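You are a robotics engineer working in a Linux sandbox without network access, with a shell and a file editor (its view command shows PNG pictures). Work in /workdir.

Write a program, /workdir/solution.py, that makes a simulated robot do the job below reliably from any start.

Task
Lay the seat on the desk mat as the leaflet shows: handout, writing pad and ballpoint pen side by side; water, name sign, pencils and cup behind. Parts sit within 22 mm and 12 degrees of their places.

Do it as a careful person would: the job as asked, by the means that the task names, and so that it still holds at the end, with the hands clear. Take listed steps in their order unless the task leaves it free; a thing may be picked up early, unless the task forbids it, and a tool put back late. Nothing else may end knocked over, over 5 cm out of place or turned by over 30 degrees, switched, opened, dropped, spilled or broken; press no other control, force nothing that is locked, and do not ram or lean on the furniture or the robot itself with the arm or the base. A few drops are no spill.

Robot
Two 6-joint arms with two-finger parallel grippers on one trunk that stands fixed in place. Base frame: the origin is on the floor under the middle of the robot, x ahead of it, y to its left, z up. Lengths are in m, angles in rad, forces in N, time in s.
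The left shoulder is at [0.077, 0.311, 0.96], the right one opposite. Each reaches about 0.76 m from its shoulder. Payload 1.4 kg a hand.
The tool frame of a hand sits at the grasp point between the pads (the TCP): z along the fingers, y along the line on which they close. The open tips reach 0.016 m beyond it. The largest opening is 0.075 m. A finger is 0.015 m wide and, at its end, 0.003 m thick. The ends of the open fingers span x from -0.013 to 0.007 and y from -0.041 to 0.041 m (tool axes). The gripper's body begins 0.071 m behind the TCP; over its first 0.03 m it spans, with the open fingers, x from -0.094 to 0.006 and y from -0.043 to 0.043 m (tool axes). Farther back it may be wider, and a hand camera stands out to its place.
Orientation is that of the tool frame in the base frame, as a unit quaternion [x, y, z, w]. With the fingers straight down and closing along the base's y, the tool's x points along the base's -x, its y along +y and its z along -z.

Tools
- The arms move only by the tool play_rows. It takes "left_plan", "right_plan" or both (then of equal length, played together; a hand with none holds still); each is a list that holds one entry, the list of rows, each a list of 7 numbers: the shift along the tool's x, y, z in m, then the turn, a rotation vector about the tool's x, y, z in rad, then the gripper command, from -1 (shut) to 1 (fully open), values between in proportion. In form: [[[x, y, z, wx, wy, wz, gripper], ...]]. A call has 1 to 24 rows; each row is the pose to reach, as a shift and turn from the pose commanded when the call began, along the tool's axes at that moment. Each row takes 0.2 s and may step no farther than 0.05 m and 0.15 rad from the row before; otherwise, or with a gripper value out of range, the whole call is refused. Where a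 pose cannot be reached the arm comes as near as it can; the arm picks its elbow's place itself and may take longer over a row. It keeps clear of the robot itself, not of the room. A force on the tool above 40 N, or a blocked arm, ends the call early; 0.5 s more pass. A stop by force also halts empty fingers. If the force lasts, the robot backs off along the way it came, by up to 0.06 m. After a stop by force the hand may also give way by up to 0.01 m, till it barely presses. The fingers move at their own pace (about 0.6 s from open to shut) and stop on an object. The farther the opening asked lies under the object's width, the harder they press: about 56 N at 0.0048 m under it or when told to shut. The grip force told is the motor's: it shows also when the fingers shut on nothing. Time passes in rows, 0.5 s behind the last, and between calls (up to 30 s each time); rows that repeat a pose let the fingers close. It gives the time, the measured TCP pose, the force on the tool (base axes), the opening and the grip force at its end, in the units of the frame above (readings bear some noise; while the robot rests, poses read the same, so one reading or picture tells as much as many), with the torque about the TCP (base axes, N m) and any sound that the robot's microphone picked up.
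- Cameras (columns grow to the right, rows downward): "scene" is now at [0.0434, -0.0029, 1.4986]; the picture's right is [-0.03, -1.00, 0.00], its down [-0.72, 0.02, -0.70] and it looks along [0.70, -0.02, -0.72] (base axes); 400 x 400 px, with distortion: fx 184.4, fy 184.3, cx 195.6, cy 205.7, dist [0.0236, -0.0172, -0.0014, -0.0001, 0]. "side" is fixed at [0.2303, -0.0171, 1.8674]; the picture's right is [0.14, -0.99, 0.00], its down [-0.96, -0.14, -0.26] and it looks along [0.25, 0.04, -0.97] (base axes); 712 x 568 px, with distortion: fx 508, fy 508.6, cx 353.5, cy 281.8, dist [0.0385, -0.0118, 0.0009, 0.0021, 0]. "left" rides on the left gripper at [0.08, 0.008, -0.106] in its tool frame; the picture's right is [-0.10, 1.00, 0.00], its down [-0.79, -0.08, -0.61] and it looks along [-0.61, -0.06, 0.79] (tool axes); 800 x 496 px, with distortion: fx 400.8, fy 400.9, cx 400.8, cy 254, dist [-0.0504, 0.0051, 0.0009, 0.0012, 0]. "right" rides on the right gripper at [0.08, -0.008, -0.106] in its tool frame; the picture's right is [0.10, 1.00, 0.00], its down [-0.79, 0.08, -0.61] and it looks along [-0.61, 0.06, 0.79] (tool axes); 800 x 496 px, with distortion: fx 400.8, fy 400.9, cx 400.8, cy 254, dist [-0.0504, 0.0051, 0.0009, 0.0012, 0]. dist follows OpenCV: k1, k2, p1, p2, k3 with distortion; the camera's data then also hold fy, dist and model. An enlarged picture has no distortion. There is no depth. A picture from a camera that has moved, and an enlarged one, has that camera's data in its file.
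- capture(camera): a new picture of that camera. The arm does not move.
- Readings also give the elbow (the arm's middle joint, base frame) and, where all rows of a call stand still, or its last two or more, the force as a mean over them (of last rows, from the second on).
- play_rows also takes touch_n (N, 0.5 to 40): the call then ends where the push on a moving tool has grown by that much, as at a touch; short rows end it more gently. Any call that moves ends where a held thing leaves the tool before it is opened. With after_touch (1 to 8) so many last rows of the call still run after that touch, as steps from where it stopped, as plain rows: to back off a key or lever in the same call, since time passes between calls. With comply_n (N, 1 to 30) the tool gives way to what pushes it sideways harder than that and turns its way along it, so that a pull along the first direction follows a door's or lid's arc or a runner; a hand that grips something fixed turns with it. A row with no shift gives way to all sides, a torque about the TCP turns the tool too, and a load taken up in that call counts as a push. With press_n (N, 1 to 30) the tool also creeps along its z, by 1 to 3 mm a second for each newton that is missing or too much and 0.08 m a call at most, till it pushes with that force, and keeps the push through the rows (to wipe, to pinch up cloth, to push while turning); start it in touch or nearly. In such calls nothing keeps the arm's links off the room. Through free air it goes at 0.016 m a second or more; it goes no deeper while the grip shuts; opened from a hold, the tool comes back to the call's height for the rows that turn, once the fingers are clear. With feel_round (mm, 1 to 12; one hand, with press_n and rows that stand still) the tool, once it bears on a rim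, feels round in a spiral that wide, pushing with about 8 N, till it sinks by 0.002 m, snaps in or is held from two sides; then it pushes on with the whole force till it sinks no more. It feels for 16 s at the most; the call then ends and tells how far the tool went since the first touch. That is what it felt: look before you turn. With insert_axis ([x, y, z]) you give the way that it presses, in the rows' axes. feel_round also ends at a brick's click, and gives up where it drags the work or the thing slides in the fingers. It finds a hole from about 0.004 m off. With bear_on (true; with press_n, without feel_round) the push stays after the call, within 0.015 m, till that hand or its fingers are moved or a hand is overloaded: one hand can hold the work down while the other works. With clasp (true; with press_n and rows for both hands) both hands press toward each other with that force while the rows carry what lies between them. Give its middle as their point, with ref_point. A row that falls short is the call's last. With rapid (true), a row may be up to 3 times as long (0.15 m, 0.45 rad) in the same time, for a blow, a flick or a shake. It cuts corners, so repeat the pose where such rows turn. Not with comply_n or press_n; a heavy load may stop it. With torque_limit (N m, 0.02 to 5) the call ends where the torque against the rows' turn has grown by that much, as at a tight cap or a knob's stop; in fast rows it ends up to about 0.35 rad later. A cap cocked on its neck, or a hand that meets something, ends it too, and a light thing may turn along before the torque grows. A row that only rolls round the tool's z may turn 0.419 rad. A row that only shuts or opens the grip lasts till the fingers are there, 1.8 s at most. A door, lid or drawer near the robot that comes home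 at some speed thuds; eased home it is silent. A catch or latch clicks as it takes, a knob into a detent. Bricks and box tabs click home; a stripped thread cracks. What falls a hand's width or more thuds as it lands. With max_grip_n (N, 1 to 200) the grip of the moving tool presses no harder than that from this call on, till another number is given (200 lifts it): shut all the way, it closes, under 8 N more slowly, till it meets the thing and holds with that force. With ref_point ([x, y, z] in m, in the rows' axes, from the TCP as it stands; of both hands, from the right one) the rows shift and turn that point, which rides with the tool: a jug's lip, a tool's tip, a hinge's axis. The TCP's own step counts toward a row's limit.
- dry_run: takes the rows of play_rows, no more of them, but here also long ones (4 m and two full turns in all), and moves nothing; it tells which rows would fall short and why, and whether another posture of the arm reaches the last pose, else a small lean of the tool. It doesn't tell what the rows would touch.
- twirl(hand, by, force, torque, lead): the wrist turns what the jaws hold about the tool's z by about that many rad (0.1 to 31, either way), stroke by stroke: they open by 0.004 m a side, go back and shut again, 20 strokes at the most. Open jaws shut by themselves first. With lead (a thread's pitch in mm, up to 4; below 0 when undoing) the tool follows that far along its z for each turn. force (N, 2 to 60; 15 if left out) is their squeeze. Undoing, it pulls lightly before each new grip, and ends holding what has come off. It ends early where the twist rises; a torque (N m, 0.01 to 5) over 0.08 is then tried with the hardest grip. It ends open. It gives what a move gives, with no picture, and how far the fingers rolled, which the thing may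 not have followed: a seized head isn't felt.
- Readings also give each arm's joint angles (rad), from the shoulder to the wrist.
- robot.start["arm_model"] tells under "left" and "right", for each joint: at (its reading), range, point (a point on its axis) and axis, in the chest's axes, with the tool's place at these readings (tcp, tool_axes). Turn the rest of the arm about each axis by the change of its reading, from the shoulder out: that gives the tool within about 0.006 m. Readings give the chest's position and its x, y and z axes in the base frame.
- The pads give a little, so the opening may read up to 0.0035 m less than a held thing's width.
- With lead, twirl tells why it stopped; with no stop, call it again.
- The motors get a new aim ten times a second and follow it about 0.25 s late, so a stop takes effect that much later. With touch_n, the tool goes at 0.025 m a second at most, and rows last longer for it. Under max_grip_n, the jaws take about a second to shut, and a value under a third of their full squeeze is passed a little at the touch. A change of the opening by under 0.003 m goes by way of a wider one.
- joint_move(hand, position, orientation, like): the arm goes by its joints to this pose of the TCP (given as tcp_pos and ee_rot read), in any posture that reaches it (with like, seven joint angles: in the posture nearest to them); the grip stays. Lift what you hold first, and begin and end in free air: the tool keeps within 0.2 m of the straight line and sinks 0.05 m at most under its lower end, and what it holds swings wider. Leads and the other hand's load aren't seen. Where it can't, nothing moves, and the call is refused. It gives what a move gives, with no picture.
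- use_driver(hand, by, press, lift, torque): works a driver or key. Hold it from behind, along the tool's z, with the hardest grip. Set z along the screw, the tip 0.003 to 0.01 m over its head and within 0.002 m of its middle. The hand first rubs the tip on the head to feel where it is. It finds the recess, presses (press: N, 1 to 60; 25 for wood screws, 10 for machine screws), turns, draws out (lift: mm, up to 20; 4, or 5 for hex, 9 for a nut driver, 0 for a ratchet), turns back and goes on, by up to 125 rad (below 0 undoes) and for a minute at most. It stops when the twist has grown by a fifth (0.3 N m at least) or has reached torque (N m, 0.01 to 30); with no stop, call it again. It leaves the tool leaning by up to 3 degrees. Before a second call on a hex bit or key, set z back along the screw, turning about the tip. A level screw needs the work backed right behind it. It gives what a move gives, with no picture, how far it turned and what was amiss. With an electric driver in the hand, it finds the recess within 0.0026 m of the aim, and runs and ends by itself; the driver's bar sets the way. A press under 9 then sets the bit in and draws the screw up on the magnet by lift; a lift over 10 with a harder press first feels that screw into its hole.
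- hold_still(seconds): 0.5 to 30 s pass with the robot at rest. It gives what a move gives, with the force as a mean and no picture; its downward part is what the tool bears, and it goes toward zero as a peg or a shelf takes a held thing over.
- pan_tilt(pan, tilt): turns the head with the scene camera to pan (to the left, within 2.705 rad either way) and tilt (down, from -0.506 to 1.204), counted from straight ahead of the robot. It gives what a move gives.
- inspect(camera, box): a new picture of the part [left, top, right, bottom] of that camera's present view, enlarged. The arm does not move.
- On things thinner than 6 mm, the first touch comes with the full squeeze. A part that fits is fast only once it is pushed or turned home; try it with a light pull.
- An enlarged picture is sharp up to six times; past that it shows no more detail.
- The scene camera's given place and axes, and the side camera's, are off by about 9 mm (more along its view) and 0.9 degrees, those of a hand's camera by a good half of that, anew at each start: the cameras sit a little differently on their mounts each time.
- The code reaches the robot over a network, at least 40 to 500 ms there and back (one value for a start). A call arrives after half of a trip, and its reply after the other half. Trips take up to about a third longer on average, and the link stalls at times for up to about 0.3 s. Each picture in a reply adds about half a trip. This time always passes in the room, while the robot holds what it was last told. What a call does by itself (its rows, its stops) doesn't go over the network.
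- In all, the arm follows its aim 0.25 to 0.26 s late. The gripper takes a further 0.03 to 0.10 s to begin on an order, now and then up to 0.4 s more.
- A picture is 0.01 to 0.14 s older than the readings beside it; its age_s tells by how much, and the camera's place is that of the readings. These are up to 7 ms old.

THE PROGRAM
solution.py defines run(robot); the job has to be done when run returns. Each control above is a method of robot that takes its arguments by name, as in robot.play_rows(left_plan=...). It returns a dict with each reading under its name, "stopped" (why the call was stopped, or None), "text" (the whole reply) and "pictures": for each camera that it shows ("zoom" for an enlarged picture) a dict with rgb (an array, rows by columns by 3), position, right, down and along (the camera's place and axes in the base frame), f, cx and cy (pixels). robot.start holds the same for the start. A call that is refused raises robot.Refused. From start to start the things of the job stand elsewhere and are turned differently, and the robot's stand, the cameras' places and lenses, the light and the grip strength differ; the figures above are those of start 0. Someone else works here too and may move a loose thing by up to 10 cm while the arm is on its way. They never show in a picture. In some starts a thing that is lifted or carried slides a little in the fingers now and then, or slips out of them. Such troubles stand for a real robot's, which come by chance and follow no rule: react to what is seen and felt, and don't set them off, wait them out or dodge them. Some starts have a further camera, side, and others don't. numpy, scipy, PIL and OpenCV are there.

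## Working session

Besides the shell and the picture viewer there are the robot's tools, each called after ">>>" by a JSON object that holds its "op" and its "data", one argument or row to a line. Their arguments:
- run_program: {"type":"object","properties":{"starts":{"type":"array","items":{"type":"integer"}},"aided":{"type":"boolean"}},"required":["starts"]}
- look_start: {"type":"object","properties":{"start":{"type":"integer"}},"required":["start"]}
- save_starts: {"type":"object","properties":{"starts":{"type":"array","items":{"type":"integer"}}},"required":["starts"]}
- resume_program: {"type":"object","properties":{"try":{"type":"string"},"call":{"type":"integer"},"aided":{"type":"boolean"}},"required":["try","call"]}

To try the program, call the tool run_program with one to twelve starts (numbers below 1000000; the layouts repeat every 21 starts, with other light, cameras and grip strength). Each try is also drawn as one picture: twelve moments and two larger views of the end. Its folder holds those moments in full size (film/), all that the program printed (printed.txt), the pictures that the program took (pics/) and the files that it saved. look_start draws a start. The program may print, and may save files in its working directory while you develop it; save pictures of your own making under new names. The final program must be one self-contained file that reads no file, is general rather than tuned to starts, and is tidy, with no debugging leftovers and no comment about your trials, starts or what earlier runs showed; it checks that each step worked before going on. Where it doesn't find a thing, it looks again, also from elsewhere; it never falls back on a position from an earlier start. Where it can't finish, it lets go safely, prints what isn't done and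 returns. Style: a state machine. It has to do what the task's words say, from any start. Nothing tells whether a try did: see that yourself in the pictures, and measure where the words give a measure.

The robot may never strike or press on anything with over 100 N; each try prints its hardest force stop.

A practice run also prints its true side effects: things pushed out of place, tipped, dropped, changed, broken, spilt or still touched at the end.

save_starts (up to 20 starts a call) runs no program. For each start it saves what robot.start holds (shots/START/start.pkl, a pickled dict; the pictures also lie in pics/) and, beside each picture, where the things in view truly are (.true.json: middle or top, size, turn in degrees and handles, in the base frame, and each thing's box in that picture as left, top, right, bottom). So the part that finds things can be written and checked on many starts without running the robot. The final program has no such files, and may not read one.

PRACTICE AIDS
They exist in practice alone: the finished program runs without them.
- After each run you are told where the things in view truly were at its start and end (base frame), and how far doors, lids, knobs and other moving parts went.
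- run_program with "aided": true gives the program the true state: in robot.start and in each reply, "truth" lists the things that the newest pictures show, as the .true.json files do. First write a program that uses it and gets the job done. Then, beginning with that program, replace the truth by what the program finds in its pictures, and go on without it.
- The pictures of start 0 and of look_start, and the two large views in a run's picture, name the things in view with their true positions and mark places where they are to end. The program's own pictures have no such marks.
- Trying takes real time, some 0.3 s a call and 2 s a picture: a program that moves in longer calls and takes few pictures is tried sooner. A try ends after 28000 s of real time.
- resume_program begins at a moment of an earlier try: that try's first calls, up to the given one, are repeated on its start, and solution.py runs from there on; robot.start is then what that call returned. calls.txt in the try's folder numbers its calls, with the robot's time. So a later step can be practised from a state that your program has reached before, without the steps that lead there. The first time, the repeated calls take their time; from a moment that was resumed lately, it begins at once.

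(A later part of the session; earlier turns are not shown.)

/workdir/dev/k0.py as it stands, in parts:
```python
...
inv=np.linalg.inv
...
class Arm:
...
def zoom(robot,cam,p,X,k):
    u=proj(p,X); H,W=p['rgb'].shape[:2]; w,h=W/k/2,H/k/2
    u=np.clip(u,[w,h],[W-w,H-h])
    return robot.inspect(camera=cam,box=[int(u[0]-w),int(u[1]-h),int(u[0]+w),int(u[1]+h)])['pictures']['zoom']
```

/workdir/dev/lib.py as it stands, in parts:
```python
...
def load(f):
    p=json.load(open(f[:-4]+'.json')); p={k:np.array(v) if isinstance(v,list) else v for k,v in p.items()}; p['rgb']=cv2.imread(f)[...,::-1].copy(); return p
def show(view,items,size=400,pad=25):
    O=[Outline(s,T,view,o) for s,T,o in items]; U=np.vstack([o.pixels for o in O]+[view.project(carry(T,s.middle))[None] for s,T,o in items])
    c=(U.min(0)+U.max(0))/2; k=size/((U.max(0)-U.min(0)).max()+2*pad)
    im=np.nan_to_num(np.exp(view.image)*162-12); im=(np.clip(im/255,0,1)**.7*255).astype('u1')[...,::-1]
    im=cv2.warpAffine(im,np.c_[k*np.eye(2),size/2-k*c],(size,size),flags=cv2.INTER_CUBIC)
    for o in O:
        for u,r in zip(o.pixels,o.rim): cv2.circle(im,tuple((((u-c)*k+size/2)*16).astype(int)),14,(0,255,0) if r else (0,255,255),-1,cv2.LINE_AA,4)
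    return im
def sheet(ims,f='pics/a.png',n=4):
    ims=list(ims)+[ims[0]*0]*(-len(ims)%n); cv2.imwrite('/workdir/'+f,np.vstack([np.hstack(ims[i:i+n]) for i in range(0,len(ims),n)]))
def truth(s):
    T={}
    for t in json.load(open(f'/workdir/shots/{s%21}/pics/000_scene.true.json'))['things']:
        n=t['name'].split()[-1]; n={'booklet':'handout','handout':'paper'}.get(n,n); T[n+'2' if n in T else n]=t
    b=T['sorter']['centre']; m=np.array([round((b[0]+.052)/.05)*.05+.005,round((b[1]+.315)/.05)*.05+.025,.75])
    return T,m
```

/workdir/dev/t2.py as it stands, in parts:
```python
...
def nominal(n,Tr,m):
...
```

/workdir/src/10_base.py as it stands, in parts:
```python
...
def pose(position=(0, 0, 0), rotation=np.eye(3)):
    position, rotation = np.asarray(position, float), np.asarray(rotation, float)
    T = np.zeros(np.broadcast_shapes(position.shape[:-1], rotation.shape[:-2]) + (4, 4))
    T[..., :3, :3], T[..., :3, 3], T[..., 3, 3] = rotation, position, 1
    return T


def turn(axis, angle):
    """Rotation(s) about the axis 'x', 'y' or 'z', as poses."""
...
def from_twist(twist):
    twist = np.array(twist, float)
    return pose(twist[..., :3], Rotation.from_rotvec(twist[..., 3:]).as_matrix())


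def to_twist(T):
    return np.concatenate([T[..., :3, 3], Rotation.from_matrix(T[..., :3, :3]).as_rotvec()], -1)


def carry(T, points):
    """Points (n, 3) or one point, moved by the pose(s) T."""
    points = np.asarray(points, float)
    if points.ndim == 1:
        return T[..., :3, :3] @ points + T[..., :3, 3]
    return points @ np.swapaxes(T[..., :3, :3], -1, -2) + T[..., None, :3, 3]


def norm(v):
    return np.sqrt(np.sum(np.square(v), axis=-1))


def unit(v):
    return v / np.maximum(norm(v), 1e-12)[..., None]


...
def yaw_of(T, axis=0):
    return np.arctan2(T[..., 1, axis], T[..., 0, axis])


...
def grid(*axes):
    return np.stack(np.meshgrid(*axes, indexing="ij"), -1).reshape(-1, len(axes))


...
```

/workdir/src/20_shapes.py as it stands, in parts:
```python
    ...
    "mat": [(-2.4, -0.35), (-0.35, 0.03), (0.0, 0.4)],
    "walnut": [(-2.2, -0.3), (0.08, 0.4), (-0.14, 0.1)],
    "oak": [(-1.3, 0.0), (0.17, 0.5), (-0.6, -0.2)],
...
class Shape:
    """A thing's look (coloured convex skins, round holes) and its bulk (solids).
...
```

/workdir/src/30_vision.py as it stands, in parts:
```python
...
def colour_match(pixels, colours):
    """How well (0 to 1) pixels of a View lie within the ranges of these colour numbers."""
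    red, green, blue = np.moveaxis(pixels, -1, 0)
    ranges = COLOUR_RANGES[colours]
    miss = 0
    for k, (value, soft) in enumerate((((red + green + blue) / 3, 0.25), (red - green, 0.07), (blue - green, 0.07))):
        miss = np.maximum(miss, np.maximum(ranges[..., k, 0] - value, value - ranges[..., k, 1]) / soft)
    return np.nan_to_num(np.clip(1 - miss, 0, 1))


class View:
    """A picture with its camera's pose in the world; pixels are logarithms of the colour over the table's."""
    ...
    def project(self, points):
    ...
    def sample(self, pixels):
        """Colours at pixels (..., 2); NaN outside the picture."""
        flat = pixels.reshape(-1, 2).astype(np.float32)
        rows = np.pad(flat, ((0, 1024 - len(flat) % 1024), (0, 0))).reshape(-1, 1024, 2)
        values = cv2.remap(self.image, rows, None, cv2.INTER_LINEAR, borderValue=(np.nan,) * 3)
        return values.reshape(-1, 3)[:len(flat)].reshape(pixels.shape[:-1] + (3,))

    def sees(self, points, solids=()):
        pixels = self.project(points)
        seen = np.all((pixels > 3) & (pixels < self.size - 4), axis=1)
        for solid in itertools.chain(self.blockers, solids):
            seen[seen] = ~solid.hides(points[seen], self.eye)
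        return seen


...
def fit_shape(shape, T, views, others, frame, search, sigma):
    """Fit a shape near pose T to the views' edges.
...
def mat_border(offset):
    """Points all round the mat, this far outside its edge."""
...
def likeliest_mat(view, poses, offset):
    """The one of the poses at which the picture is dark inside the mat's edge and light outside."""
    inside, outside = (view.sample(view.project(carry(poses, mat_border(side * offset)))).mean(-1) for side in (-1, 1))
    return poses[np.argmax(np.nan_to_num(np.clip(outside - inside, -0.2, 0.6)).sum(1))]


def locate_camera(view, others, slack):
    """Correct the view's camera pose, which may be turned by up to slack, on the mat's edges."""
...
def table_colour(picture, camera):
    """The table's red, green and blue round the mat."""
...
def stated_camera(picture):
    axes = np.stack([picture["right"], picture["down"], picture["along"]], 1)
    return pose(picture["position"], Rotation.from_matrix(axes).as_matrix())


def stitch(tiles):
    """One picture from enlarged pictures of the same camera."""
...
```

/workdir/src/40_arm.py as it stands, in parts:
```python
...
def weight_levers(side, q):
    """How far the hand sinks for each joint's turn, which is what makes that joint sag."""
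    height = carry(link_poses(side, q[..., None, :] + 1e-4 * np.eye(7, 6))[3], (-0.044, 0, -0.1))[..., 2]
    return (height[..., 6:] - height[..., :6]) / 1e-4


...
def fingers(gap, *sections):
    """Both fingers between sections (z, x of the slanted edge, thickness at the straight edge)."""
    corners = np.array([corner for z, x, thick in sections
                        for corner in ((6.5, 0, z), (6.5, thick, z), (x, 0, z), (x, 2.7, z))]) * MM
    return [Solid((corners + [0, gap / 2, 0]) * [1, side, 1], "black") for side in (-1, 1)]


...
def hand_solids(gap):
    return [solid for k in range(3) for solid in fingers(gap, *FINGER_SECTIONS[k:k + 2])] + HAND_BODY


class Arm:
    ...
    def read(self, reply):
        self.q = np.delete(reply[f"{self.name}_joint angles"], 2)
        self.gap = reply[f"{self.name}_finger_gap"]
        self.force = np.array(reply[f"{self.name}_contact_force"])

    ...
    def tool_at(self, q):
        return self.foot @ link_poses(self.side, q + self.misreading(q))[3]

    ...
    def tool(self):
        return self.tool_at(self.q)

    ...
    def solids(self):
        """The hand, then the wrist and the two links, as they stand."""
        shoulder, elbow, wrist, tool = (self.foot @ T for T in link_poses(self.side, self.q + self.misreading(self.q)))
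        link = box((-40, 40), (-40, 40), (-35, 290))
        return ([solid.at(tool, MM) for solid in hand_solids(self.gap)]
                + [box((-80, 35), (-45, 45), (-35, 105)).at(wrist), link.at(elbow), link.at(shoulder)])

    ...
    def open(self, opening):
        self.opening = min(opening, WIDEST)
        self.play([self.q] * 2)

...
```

```bash
cd /workdir && cat > src/50_eyes.py <<'E'
# ---------------------------------------------------------------- the cameras

WORK_AREA = np.array([(-0.21, -0.68, 0.0), (0.25, 0.44, 0.14)])
TILE = 66


def fingertip_shape():
    shape = Shape(fingers(WIDEST, *FINGER_SECTIONS[:2]), spacing=0.8 * MM, creases=False)
    outer = shape.edge[:, 2] > (FINGER_SECTIONS[1][0] + 0.5) * MM
    for name in ("edge", "tangent", "face_a", "face_b", "sharp", "edge_colour"):
        setattr(shape, name, getattr(shape, name)[outer])
    return shape


def whitener(information, shift, angle):
    """The matrix that turns a fit's pose error into standard deviations, which are at least those given."""
    spread = np.linalg.inv(information + np.eye(6)) + np.diag(np.repeat([shift, angle], 3) ** 2)
    return np.linalg.cholesky(np.linalg.inv(spread)).T


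class Eyes:
    """Takes pictures, and finds on the mat how the cameras and the arms truly stand."""

    def __init__(self, robot, arms):
        self.robot, self.arms = robot, arms
        self.stand = self.overview = self.table_colour = None
        self.mounts, self.sightings = {}, []

    def capture(self, camera):
        return self.robot.capture(camera=camera)["pictures"][camera]

    def enlarge(self, camera, corner, size):
        frame = [int(value) for value in (*corner, *(corner + size))]
        return self.robot.inspect(camera=camera, box=frame)["pictures"]["zoom"]

    def find_mat(self, pan, tilt):
        """Turn the head, and fix the world frame and the scene camera on the mat."""
        self.robot.pan_tilt(pan=pan, tilt=tilt)
        self.robot.hold_still(seconds=0.5)
        picture = self.capture("scene")
        view = View(picture, stated_camera(picture))
        mat = pose((0.5, 0, 0.75))
        for step, counts in ((0.02, (10, 15, 2, 2)), (0.005, (5, 5, 4, 3))):
            shifts = grid(*[np.arange(-count, count + 1) for count in counts]) * step * [1, 1, 2, 5]
            mat = likeliest_mat(view, mat @ pose(shifts[:, :3]) @ turn("z", shifts[:, 3]), 0.8 * step)
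        camera = inv(mat) @ view.camera
        self.table_colour = table_colour(picture, camera)
        self.overview = View(picture, camera, self.table_colour)
        close = self.scene_view(mat_border(30 * MM))
        locate_camera(close, [], 3 * DEG)
        fit = locate_camera(close, [], 0)
        self.overview.camera = close.camera
        mat = view.camera @ inv(close.camera)
        self.stand = inv(pose(mat[:3, 3]) @ turn("z", yaw_of(mat)))
        for arm in self.arms:
            arm.foot = self.stand @ arm.foot_on_robot
        return fit.edges > 0.6 and fit.seen > 0.7

    def scene_view(self, points=None):
        """An enlarged view from the head that holds the points, or the whole work area."""
        if points is None:
            points = grid(*[np.linspace(low, high, count) for low, high, count in zip(*WORK_AREA, (9, 20, 2))])
        pixels = np.clip(self.overview.project(points), 0, self.overview.size - 1)
        low, high = pixels.min(0), pixels.max(0)
        origin = (low + high - ((high - low) // TILE + 1) * TILE) / 2
        corners = np.clip(origin + np.unique((pixels - origin) // TILE, axis=0) * TILE, 0, self.overview.size - TILE - 2)
        picture = stitch([self.enlarge("scene", corner, TILE + 2) for corner in corners])
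        return View(picture, self.overview.camera, self.table_colour, [s for arm in self.arms for s in arm.solids()])

    def hand_view(self, arm, about=None):
        """The view of a hand's camera, enlarged twice about a point if one is given."""
        arm.read(self.robot.hold_still(seconds=0.5))
        blockers = arm.solids()[:6] + [s for other in self.arms if other is not arm for s in other.solids()]
        if about is None:
            picture = self.capture(arm.name)
        else:
            lens = View(self.robot.start["pictures"][arm.name], arm.tool @ arm.mount)
            picture = self.enlarge(arm.name, np.clip(lens.project(about) - lens.size / 4, 0, lens.size / 2), lens.size / 2)
        return View(picture, arm.tool @ arm.mount, arm.table_colour, blockers)

    def sight_fingertips(self, arm, picture):
        """Find how the camera sits on the hand, from a picture of the open fingers."""
        view = View(picture, arm.mount, arm.table_colour)
        fit = fit_shape(fingertip_shape(), np.eye(4), [view], [], view.camera, [0.018] * 3 + [0] * 3, [0.006] * 6)
        if fit.edges > 0.7:
            self.mounts[arm] = inv(fit.pose) @ view.camera, whitener(fit.information + np.eye(6) / 0.008 ** 2, 1e-4, 1e-4)
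        return fit.edges > 0.7

    def sight_mat(self, arm, picture, others):
        """Note where a picture of the mat shows the hand's camera to be."""
        known = sum(sighting[0] is arm for sighting in self.sightings)
        view = View(picture, arm.tool @ arm.mount, arm.table_colour, arm.solids()[:6])
        locate_camera(view, others, (9 if known < 2 else 4) * DEG)
        fit = locate_camera(view, others, 0)
        if fit.edges < 0.7 or fit.seen < 0.35:
            return False
        arm.table_colour = (known * arm.table_colour + table_colour(picture, view.camera)) / (known + 1)
        self.sightings.append((arm, arm.q, view.camera, whitener(fit.information, 0.4 * MM, 0.001)))
        return True

    def calibrate(self):
        """Fit the robot's stand and each arm's joint offsets, sag and camera mount to all sightings."""
        spread = np.r_[0.015, 0.015, 0.015, 0.02, np.tile(np.repeat([0.04, 0.015, 0.01], 6), 2)]
        priors = {arm: self.mounts.get(arm, (arm.mount, np.eye(6) / 0.006)) for arm in self.arms}

        def misses(scaled):
            values, errors = scaled * spread, [scaled]
            for arm, (offset, sag, twist) in zip(self.arms, values[4:].reshape(2, 3, 6)):
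                mount, weight = priors[arm]
                arm.foot = pose(values[:3]) @ turn("z", values[3]) @ self.stand @ arm.foot_on_robot
                arm.offset, arm.sag, arm.mount = offset, sag, mount @ from_twist(twist)
                errors.append(weight @ twist)
                own = [sighting[1:] for sighting in self.sightings if sighting[0] is arm]
                if own:
                    q, cameras, weights = map(np.array, zip(*own))
                    errors.append((weights @ to_twist(inv(cameras) @ arm.tool_at(q) @ arm.mount)[..., None]).ravel())
            return np.concatenate(errors)

        misses(least_squares(misses, np.zeros(len(spread)), loss="soft_l1", f_scale=2, max_nfev=25).x)
E
cat > dev/t7.py <<'E'
from lib import *
class R: pass
for s in (4,112,1010):
    O=pickle.load(open(f'runs/007_start{s}/e2.pkl','rb')); r=R(); r.start={'pictures':{}}
    for h in('left','right'):
        v=[v for v in O['views'] if v['h']==h][0]; r.start.update({h+'_joint angles':np.insert(v['q'],2,0),h+'_finger_gap':0.,h+'_contact_force':[0,0,0]}); r.start['pictures'][h]=v['pic']
    arms=[Arm(r,h) for h in('left','right')]; E=Eyes(r,arms); E.stand=pose(-O['mat']+[.012,-.01,.018])@turn('z',.015)
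    t=time.time()
    for a in arms: a.foot=E.stand@a.foot_on_robot
    for a in arms:
        V=[v for v in O['views'] if v['h']==a.name]; ok=[]
        for v in V[:7]:
            a.q=v['q']; ok.append(E.sight_mat(a,v['pic'],[])); 
            if len(ok)==1: ok.append(E.sight_fingertips(a,[f for f in O['fingers'] if f['h']==a.name][0]['pic']))
            E.calibrate()
        print(ok,time.time()-t)
    for a in arms:
        V=[v for v in O['views'] if v['h']==a.name]; e=[]
        for v in V[7:]:
            a.q=v['q']
            if E.sight_mat(a,v['pic'],[]):
                c=E.sightings[-1][2]; D=c@inv(a.tool@a.mount); e.append(np.r_[to_twist(D),(c[:3,3]-(a.tool@a.mount)[:3,3])])
        print(s,a.name,len(e),np.mean(e,0)*1e3,np.std(e,0)*1e3)
    E.calibrate(); print(to_twist(arms[0].foot@inv(arms[0].foot_on_robot))*1e3,O['mat'],[a.sag*1e3 for a in arms])
    out=[]
    for v in O['views']:
        a=arms[v['h']=='right']; a.q=v['q']; out.append((v['pic'],a.tool@a.mount,a.table_colour,a.tool))
    pickle.dump(out,open(f'dev/hv{s}.pkl','wb'))
for s in range(20):
    d=pickle.load(open(f'shots/{s}/start.pkl','rb')); r=R(); r.start=d; print(s,[ (a.tool[2,3].round(2),a.tool_at(np.linspace(a.q,REST,20))[:,2,3].min().round(2)) for a in [Arm(r,'left'),Arm(r,'right')]],end=' ')
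E
python dev/t7.py | sed 's/np.float64//g; s/np.True_/T/g'
```

```text
[True, True, True, False, True, True, True, True] 2.896566867828369
[True, True, True, True, True, True, True, True] 7.519329309463501
4 left 15 [ 1.02  0.94 -1.48  2.2  -0.53  1.16  0.77  0.18 -1.49] [1.42 1.57 0.9  3.32 3.77 3.41 1.49 0.66 1.21]
4 right 14 [ 2.04 -0.51  0.19 -0.08 -8.78  1.05 -0.78 -0.72 -1.64] [2.15 1.78 1.77 4.58 5.73 1.43 0.92 2.35 1.81]
[-401.23   73.86 -748.31    0.      0.      9.41] [ 0.41 -0.08  0.75] [array([  0.  , -16.75,  30.08,  11.38, -29.9 ,  -0.  ]), array([  0.  , -29.04,  38.79,  -1.78, -21.94,  -0.  ])]
[True, True, True, True, True, True, True, True] 2.1529486179351807
[True, True, True, True, True, True, True, True] 5.2226481437683105
112 left 15 [ 0.45 -0.25  0.15 -0.38 -1.18 -0.3   0.1  -0.01 -0.5 ] [1.17 1.07 1.04 2.74 2.94 1.88 1.34 1.1  1.13]
112 right 13 [ 1.   -3.37 -0.66 -1.93 -6.5   0.01 -1.13 -2.84 -1.65] [ 1.18  9.9   2.73  2.9   9.96  2.23  2.67 10.5   5.48]
[-449.05  -75.88 -748.87    0.      0.    -10.45] [0.46 0.08 0.75] [array([  0.  ,   3.93,  17.05,  23.91, -21.39,  -0.  ]), array([-0.  ,  0.89, 25.77, 39.58,  0.23,  0.  ])]
[True, True, True, True, True, True, True, True] 2.5350639820098877
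[True, True, True, True, False, True, True, True] 6.43608283996582
1010 left 15 [ 0.44  0.73 -0.66  1.82 -1.64  0.56 -0.15 -0.03 -1.03] [1.01 1.72 0.95 2.28 1.3  2.39 1.01 0.91 0.9 ]
1010 right 13 [ 0.28 -0.09  0.22 -0.34  0.56 -0.61  0.36  0.14  0.21] [0.89 1.49 0.87 1.81 1.62 2.05 0.68 1.05 0.83]
[-558.83   26.34 -746.28    0.      0.    -12.75] [ 0.56 -0.03  0.75] [array([  0.  ,  12.09,   8.05,   6.94, -14.93,   0.  ]), array([-0.  ,  8.53,  4.34,  4.33, 16.8 ,  0.  ])]
0 [((1.01), (1.01)), ((1.01), (1.01))] 1 [((0.97), (0.97)), ((0.97), (0.97))] 2 [((0.97), (0.97)), ((1.02), (1.02))] 3 [((0.97), (0.97)), ((0.97), (0.97))] 4 [((0.97), (0.97)), ((0.97), (0.97))] 5 [((0.97), (0.97)), ((0.97), (0.97))] 6 [((0.97), (0.97)), ((1.0), (1.0))] 7 [((0.97), (0.97)), ((0.97), (0.97))] 8 [((1.0), (1.0)), ((1.03), (1.02))] 9 [((0.97), (0.97)), ((1.01), (1.01))] 10 [((0.97), (0.97)), ((0.97), (0.97))] 11 [((1.02), (1.02)), ((1.01), (1.01))] 12 [((0.97), (0.97)), ((0.97), (0.97))] 13 [((0.97), (0.97)), ((0.99), (0.99))] 14 [((0.97), (0.97)), ((0.97), (0.97))] 15 [((0.97), (0.97)), ((0.97), (0.97))] 16 [((0.97), (0.97)), ((1.0), (1.0))] 17 [((0.97), (0.97)), ((0.97), (0.97))] 18 [((0.97), (0.97)), ((1.01), (1.01))] 19 [((1.0), (1.0)), ((0.97), (0.97))] 
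```

```bash
cd /workdir && sed -i "s|^    out=\[\]|    pickle.dump(([(a.side,q,c,w) for a,q,c,w in E.sightings],{a.side:m for a,m in E.mounts.items()},O['mat'],{tuple(v['q']):np.sign(v['qc']-v['q0']) for v in O['views']}),open(f'dev/sg{s}.pkl','wb')); out=[]|" dev/t7.py && python dev/t7.py >/dev/null; cat > dev/t6.py <<'E'
from lib import *
def fk(side,q,L):
    q = np.moveaxis(q, -1, 0)
    return turn("z", -side * q[0]) @ pose((SHOULDER, 0, 0)) @ turn("y", q[1])@ pose((UPPER_ARM+L[0]) * UP) @ turn("y", q[2] - ELBOW_BEND)@ pose((FOREARM+L[1]) * UP) @ turn("y", q[3] + ELBOW_BEND)@ pose((WRIST+L[2]) * UP) @ turn("x", side * (np.pi / 2 - q[4])) @ turn("z", -side * q[5]) @ pose(HAND)
G=dict(off=[.05]*6,mount=[.01]*6,sag=[.03]*6,sg=[.01]*6,dr=[.01]*6,xyz=[.01]*3,rp=[.02]*2,L=[.005]*3,gain=[.02]*6,tool=[.005]*6)
for s in (4,112,1010):
    S,M,mat,Dr=pickle.load(open(f'dev/sg{s}.pkl','rb'))
    for sd in (1,-1):
        q,C,W=map(np.array,zip(*[x[1:] for x in S if x[0]==sd])); g=weight_levers(sd,q); dr=np.array([Dr[tuple(x)] for x in q]); out=''
        for mode in ('','sag','sg','dr','xyz','rp','L','gain','tool','sag xyz','sag sg dr','sag sg dr xyz','sag sg dr tool','sag sg dr gain'):
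            K=['off','mount']+mode.split(); sig=np.concatenate([G[k] for k in K])
            def un(x):
                P={k:np.zeros(len(v)) for k,v in G.items()}; i=0
                for k in K: P[k]=(x*sig)[i:i+len(G[k])]; i+=len(G[k])
                return P
            def f(x):
                P=un(x); T=pose(np.array([.06-mat[0],.3*sd-mat[1],.21])+P['xyz'])@from_twist(np.r_[0,0,0,P['rp'],0])@fk(sd,q+P['off']+P['sag']*g+P['sg']*np.tanh(g/.005)+P['dr']*dr+P['gain']*(q-q.mean(0)),P['L'])@from_twist(P['tool'])@M[sd][0]@from_twist(P['mount'])
                return np.r_[x,M[sd][1]@P['mount'],(W@to_twist(inv(C)@T)[...,None]).ravel()]
            r=least_squares(f,np.zeros(len(sig)),loss='soft_l1'); r=least_squares(f,r.x,loss='cauchy',f_scale=3); out+=f'{mode}:{r.cost:.0f} | '
            if mode in('sag sg dr xyz',): keep={k:(v*1e3).round(0) for k,v in un(r.x).items() if k in K and k!='mount'}
        print(s,sd,out); print('    ',keep)
E
python dev/t6.py | sed 's/array//g'
```

```text
4 1 :163 | sag:134 | sg:161 | dr:129 | xyz:109 | rp:114 | L:132 | gain:112 | tool:145 | sag xyz:100 | sag sg dr:100 | sag sg dr xyz:74 | sag sg dr tool:96 | sag sg dr gain:88 | 
     {'off': ([ -3.,  11., -18.,  27.,  31., -37.]), 'sag': ([-0., -5., 21., 42., -0., -0.]), 'sg': ([ 0.,  0., -1.,  1., -0., -0.]), 'dr': ([-2.,  0., -0., -1.,  0., -1.]), 'xyz': ([ 0., -5., -1.])}
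4 -1 :256 | sag:172 | sg:236 | dr:241 | xyz:121 | rp:223 | L:168 | gain:161 | tool:236 | sag xyz:113 | sag sg dr:155 | sag sg dr xyz:103 | sag sg dr tool:149 | sag sg dr gain:139 | 
     {'off': ([ -6.,   8.,  -7.,  33.,  26., -58.]), 'sag': ([ -0.,   2.,  50.,   2., -26.,  -0.]), 'sg': ([ 0.,  0., -0.,  3.,  0.,  0.]), 'dr': ([ 0., -0.,  0.,  0., -1.,  1.]), 'xyz': ([6., 6., 3.])}
112 1 :208 | sag:156 | sg:195 | dr:171 | xyz:98 | rp:184 | L:139 | gain:137 | tool:182 | sag xyz:90 | sag sg dr:146 | sag sg dr xyz:85 | sag sg dr tool:121 | sag sg dr gain:129 | 
     {'off': ([ -8.,   7.,  -9.,  51.,  -4., -18.]), 'sag': ([ -0.,   7.,   8.,  19., -51.,   0.]), 'sg': ([-0.,  0., -0.,  2.,  0., -0.]), 'dr': ([-0., -0.,  0.,  0.,  0., -1.]), 'xyz': ([ 9., -1.,  0.])}
112 -1 :259 | sag:247 | sg:259 | dr:242 | xyz:239 | rp:257 | L:238 | gain:245 | tool:245 | sag xyz:235 | sag sg dr:239 | sag sg dr xyz:225 | sag sg dr tool:226 | sag sg dr gain:238 | 
     {'off': ([-15.,  14.,   0.,  31., -15.,  15.]), 'sag': ([  0.,  -1.,   3.,  28., -14.,  -0.]), 'sg': ([ 0.,  1.,  0.,  1.,  1., -0.]), 'dr': ([-1.,  1.,  1., -0.,  0., -1.]), 'xyz': ([ 4., -2.,  3.])}
1010 1 :109 | sag:103 | sg:106 | dr:94 | xyz:105 | rp:87 | L:102 | gain:99 | tool:105 | sag xyz:101 | sag sg dr:84 | sag sg dr xyz:82 | sag sg dr tool:79 | sag sg dr gain:79 | 
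     {'off': ([ -5.,   5., -13.,  13.,   1.,   0.]), 'sag': ([  0.,  10.,  21.,   6., -18.,  -0.]), 'sg': ([-0.,  0., -1.,  1., -1., -0.]), 'dr': ([-1., -1., -0., -0., -2., -1.]), 'xyz': ([-1., -0.,  2.])}
1010 -1 :134 | sag:90 | sg:113 | dr:125 | xyz:53 | rp:94 | L:108 | gain:72 | tool:85 | sag xyz:50 | sag sg dr:79 | sag sg dr xyz:45 | sag sg dr tool:53 | sag sg dr gain:68 | 
     {'off': ([ -0.,  -6.,  14., -33.,  15., -37.]), 'sag': ([ 0., 21.,  0., -2., 13., -0.]), 'sg': ([-0., -0.,  1., -1.,  1., -0.]), 'dr': ([-0., -0.,  0., -0., -0., -1.]), 'xyz': ([-7.,  3.,  6.])}
```

```bash
cd /workdir && python - <<'E'
s=open('src/50_eyes.py').read()
i=s.index("    def sight_fingertips")
s=s[:i]+'''
class Calibration:
    """How an arm and its camera truly stand, from pictures of its fingertips and of the mat."""

    SPREAD = np.repeat([0.015, 0.006, 0.035, 0.035, 0.02, 0.02, 0.01, 0.01], 3)

    def __init__(self, arm):
        self.arm, self.foot, self.mount = arm, arm.foot, arm.mount
        self.mount_weight, self.sightings = np.eye(6) / 0.006, []

    def sight_fingertips(self, picture):
        view = View(picture, self.mount, self.arm.table_colour)
        fit = fit_shape(fingertip_shape(), np.eye(4), [view], [], view.camera, [0.018] * 3 + [0] * 3, [0.006] * 6)
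        if fit.edges > 0.8:
            self.mount = inv(fit.pose) @ view.camera
            self.mount_weight = whitener(fit.information + np.eye(6) / 0.008 ** 2, 1e-4, 1e-4)
            self.update()
        return fit.edges > 0.8

    def sight_mat(self, picture, others):
        arm, known = self.arm, len(self.sightings)
        view = View(picture, arm.tool @ arm.mount, arm.table_colour, arm.solids()[:6])
        locate_camera(view, others, (9 if known < 3 else 4) * DEG)
        fit = locate_camera(view, others, 0)
        if fit.edges > 0.85 and fit.seen > 0.3:
            arm.table_colour = (known * arm.table_colour + table_colour(picture, view.camera)) / (known + 1)
            self.sightings.append((arm.q, view.camera, whitener(fit.information, 0.5 * MM, 0.001)))
            self.update()

    def misses(self, scaled):
        arm = self.arm
        foot, arm.offset, arm.sag, mount = (scaled * self.SPREAD).reshape(4, 6)
        arm.foot, arm.mount = self.foot @ from_twist(foot), self.mount @ from_twist(mount)
        return np.array([self.mount_weight @ mount] + [weight @ to_twist(inv(camera) @ arm.tool_at(q) @ arm.mount)
                                                       for q, camera, weight in self.sightings])

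    def update(self):
        """Fit the arm's model to the sightings, and tell how many of them agree with it."""
        scaled = np.zeros(len(self.SPREAD))
        for loss in ("soft_l1", "cauchy"):
            scaled = least_squares(lambda x: np.r_[x, self.misses(x).ravel()], scaled, loss=loss, f_scale=2.5,
                                   max_nfev=12).x
        return np.sum(norm(self.misses(scaled)[1:]) < 7)
'''
s=s.replace('"""Takes pictures, and finds on the mat how the cameras and the arms truly stand."""','"""Takes pictures and gives them as views of the world."""').replace("        self.mounts, self.sightings = {}, []\n","")
open('src/50_eyes.py','w').write(s)
E
cat > dev/t6.py <<'E'
from t2 import *
St={}
def add(v,Tr,m,tag):
    P={n:nominal(n,Tr,m) for n in ('pen','board','cup','foot','block','holder','sorter','pad','handout','plate','pencil','bottle')}
    P['mat']=MAT,np.eye(4)
    for n,(sh,T) in P.items():
        oth=[s.at(U) for k,(h,U) in P.items() if k!=n and k!='mat' for s in h.solids]
        f=fit_shape(sh,T,[v],oth,pose(carry(T,sh.middle)),[.006,.006,0,0,0,.05],[.01,.01,1e-3,1e-2,1e-2,.1]); T=f.pose
        if f.edges<.7: continue
        eye=carry(inv(T),v.eye); i=np.flatnonzero(np.sum(unit(eye-sh.spot)*sh.spot_normal,1)>.3); i=i[v.sees(carry(T,sh.spot[i]),[s.at(T) for s in sh.skins]+oth)]
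        p=v.sample(v.project(carry(T,sh.spot[i]))); F=np.c_[p.mean(1),p[:,0]-p[:,1],p[:,2]-p[:,1]]
        for c in set(sh.spot_colour[i]):
            k=sh.spot_colour[i]==c
            if c and k.sum()>4: St.setdefault((COLOUR_NAMES[c],n,tag),[]).append(np.nanpercentile(F[k],[25,75],axis=0))
SV=[]
for d,s in (('004_start0',0),('007_start4',4),('007_start112',112),('007_start1010',1010),('006_start16',16),('006_start1009',1009)):
    Tr,m=truth(s); Z=[load(f) for f in sorted(glob.glob(f'runs/{d}/pics/*zoom.png'))]; Z=[z for z in Z if z['rgb'].shape[0]==400]
    cam=pose(-m)@stated_camera(Z[0]); p=stitch(Z); v=View(p,cam,table_colour(p,cam)); f=locate_camera(v,[],3*DEG); f=locate_camera(v,[],0); add(v,Tr,m,'s')
    if d[2]=='7':
        for p,c,tc,tool in pickle.load(open(f'dev/hv{s}.pkl','rb'))[::2]: add(View(p,c,tc,[x.at(tool,MM) for x in hand_solids(0)[:6]]),Tr,m,'h')
for k in sorted(St):
    A=np.array(St[k]); print(*k,len(A),np.c_[np.percentile(A[:,0],8,axis=0),np.percentile(A[:,1],92,axis=0)].ravel())
E
python dev/t6.py
```

```text
black pen h 32 [-1.65 -0.81 -0.03  0.1  -0.08  0.04]
black pen s 6 [-1.55 -1.13 -0.    0.06 -0.01  0.07]
blue bottle h 17 [-0.93 -0.39 -0.58 -0.17  0.22  0.43]
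blue bottle s 4 [-1.1  -0.18 -0.74 -0.17  0.22  0.46]
blue holder h 45 [-1.53 -0.79 -0.57 -0.31  0.32  0.44]
blue holder s 4 [-1.37 -0.86 -0.51 -0.34  0.34  0.4 ]
mat mat h 66 [-0.83 -0.48 -0.16 -0.07  0.13  0.18]
mat mat s 6 [-0.8  -0.54 -0.13 -0.09  0.14  0.17]
oak board h 62 [-0.74 -0.34  0.2   0.25 -0.3  -0.21]
oak board s 6 [-0.7  -0.38  0.22  0.25 -0.31 -0.27]
oak sorter h 47 [-1.31 -0.42  0.13  0.25 -0.33 -0.08]
oak sorter s 6 [-1.17 -0.22  0.19  0.24 -0.28 -0.15]
red cup h 22 [-1.34 -0.25  0.26  0.91 -0.27 -0.07]
red cup s 3 [-1.38 -0.63  0.28  0.82 -0.3  -0.08]
red pad h 13 [-1.29 -0.47  0.03  0.68 -0.02  0.09]
red pad s 5 [-1.01 -0.36  0.1   0.44 -0.02  0.08]
red pencil h 11 [-1.27 -0.41  0.32  1.05 -0.16 -0.01]
red pencil s 6 [-1.31 -1.    0.68  0.97 -0.2  -0.04]
red plate h 2 [-0.56 -0.41  0.66  0.71 -0.01  0.02]
red plate s 6 [-1.54 -0.21  0.25  0.9  -0.16  0.01]
walnut block h 24 [-1.46 -0.07  0.06  0.24 -0.14  0.01]
walnut block s 5 [-1.69 -0.54  0.14  0.26 -0.17 -0.02]
walnut foot h 49 [-2.02 -0.6   0.09  0.23 -0.16  0.02]
walnut foot s 6 [-1.84 -0.9   0.16  0.24 -0.16 -0.04]
water bottle h 18 [-0.5  -0.06 -0.13 -0.07  0.07  0.12]
water bottle s 4 [-0.54  0.03 -0.13 -0.07  0.07  0.13]
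white bottle h 18 [-0.21  0.67 -0.05  0.01  0.05  0.1 ]
white bottle s 4 [-0.21  0.47 -0.03  0.01  0.03  0.07]
white cup h 27 [-0.65  0.04  0.    0.06 -0.02  0.04]
white cup s 3 [-0.64 -0.13  0.    0.06 -0.02  0.04]
white handout h 45 [-0.47  0.02 -0.03  0.03  0.03  0.09]
white handout s 6 [-0.43  0.24 -0.02  0.01  0.05  0.1 ]
white pad h 28 [-0.4   0.17 -0.01  0.02 -0.    0.03]
white pad s 6 [-0.39  0.06 -0.01  0.03 -0.02  0.03]
white pen h 36 [-0.54  0.14 -0.01  0.05  0.01  0.06]
white pen s 6 [-0.53  0.17  0.    0.04  0.02  0.07]
```

```bash
cd /workdir && python - <<'E'
s=open('src/20_shapes.py').read()
i=s.index('    "walnut"'); j=s.index('}\nCOLOUR_NAMES')
s=s[:i]+'''    "walnut": [(-2.1, -0.45), (0.09, 0.28), (-0.16, 0.02)],
    "oak": [(-1.3, -0.15), (0.16, 0.29), (-0.36, -0.19)],
    "red": [(-1.6, -0.1), (0.42, 1.3), (-0.32, 0.08)],
    "blue": [(-1.7, -0.1), (-0.9, -0.28), (0.25, 0.52)],
    "water": [(-0.5, 0.3), (-0.15, -0.06), (0.06, 0.14)],
    "white": [(-0.6, 0.9), (-0.04, 0.06), (-0.02, 0.1)],
    "black": [(-2.6, -0.7), (-0.04, 0.08), (-0.07, 0.08)],
'''+s[j:]
open('src/20_shapes.py','w').write(s)
s=open('src/30_vision.py').read().replace("(red - green, 0.07), (blue - green, 0.07)","(red - green, 0.06), (blue - green, 0.06)"); open('src/30_vision.py','w').write(s)
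E
cat > dev/t6.py <<'E'
from t2 import *
ims=[]
for n in ('cup','holder','bottle','pen'):
    L=[]
    for s in (4,112,1010):
        Tr,m=truth(s); sh,T=nominal(n,Tr,m); K=[]
        for p,c,tc,tool in pickle.load(open(f'dev/hv{s}.pkl','rb')):
            v=View(p,c,tc,[x.at(tool,MM) for x in hand_solids(0)[:6]])
            f=fit_shape(sh,T,[v],[],pose(carry(T,sh.middle)),[.008,.008,0,0,0,.05],[.01,.01,1e-3,1e-2,1e-2,.1])
            if f.seen>.85: K.append((norm(v.eye-T[:3,3]),v,f))
        K.sort(key=lambda k:k[0]); L+=K[:1+(s==112)]
    L=(L*4)[:4]
    for d,v,f in L: ims.append(show(v,[(sh,f.pose,[])],400,8)); print(n,round(d,2),round(f.edges,2),round(f.colour,2),end=' | ')
sheet(ims)
E
python dev/t6.py
```

```text
cup 0.37 0.7 0.87 | cup 0.5 0.73 0.83 | cup 0.51 0.57 0.82 | cup 0.47 0.69 0.67 | holder 0.4 0.69 0.96 | holder 0.37 0.71 0.82 | holder 0.37 0.73 0.8 | holder 0.42 0.77 0.91 | bottle 0.42 0.39 0.62 | bottle 0.71 0.21 0.41 | bottle 0.72 0.19 0.4 | bottle 0.46 0.44 0.48 | pen 0.43 0.84 0.84 | pen 0.43 0.92 0.88 | pen 0.43 0.92 0.86 | pen 0.44 0.94 0.86 | 
```

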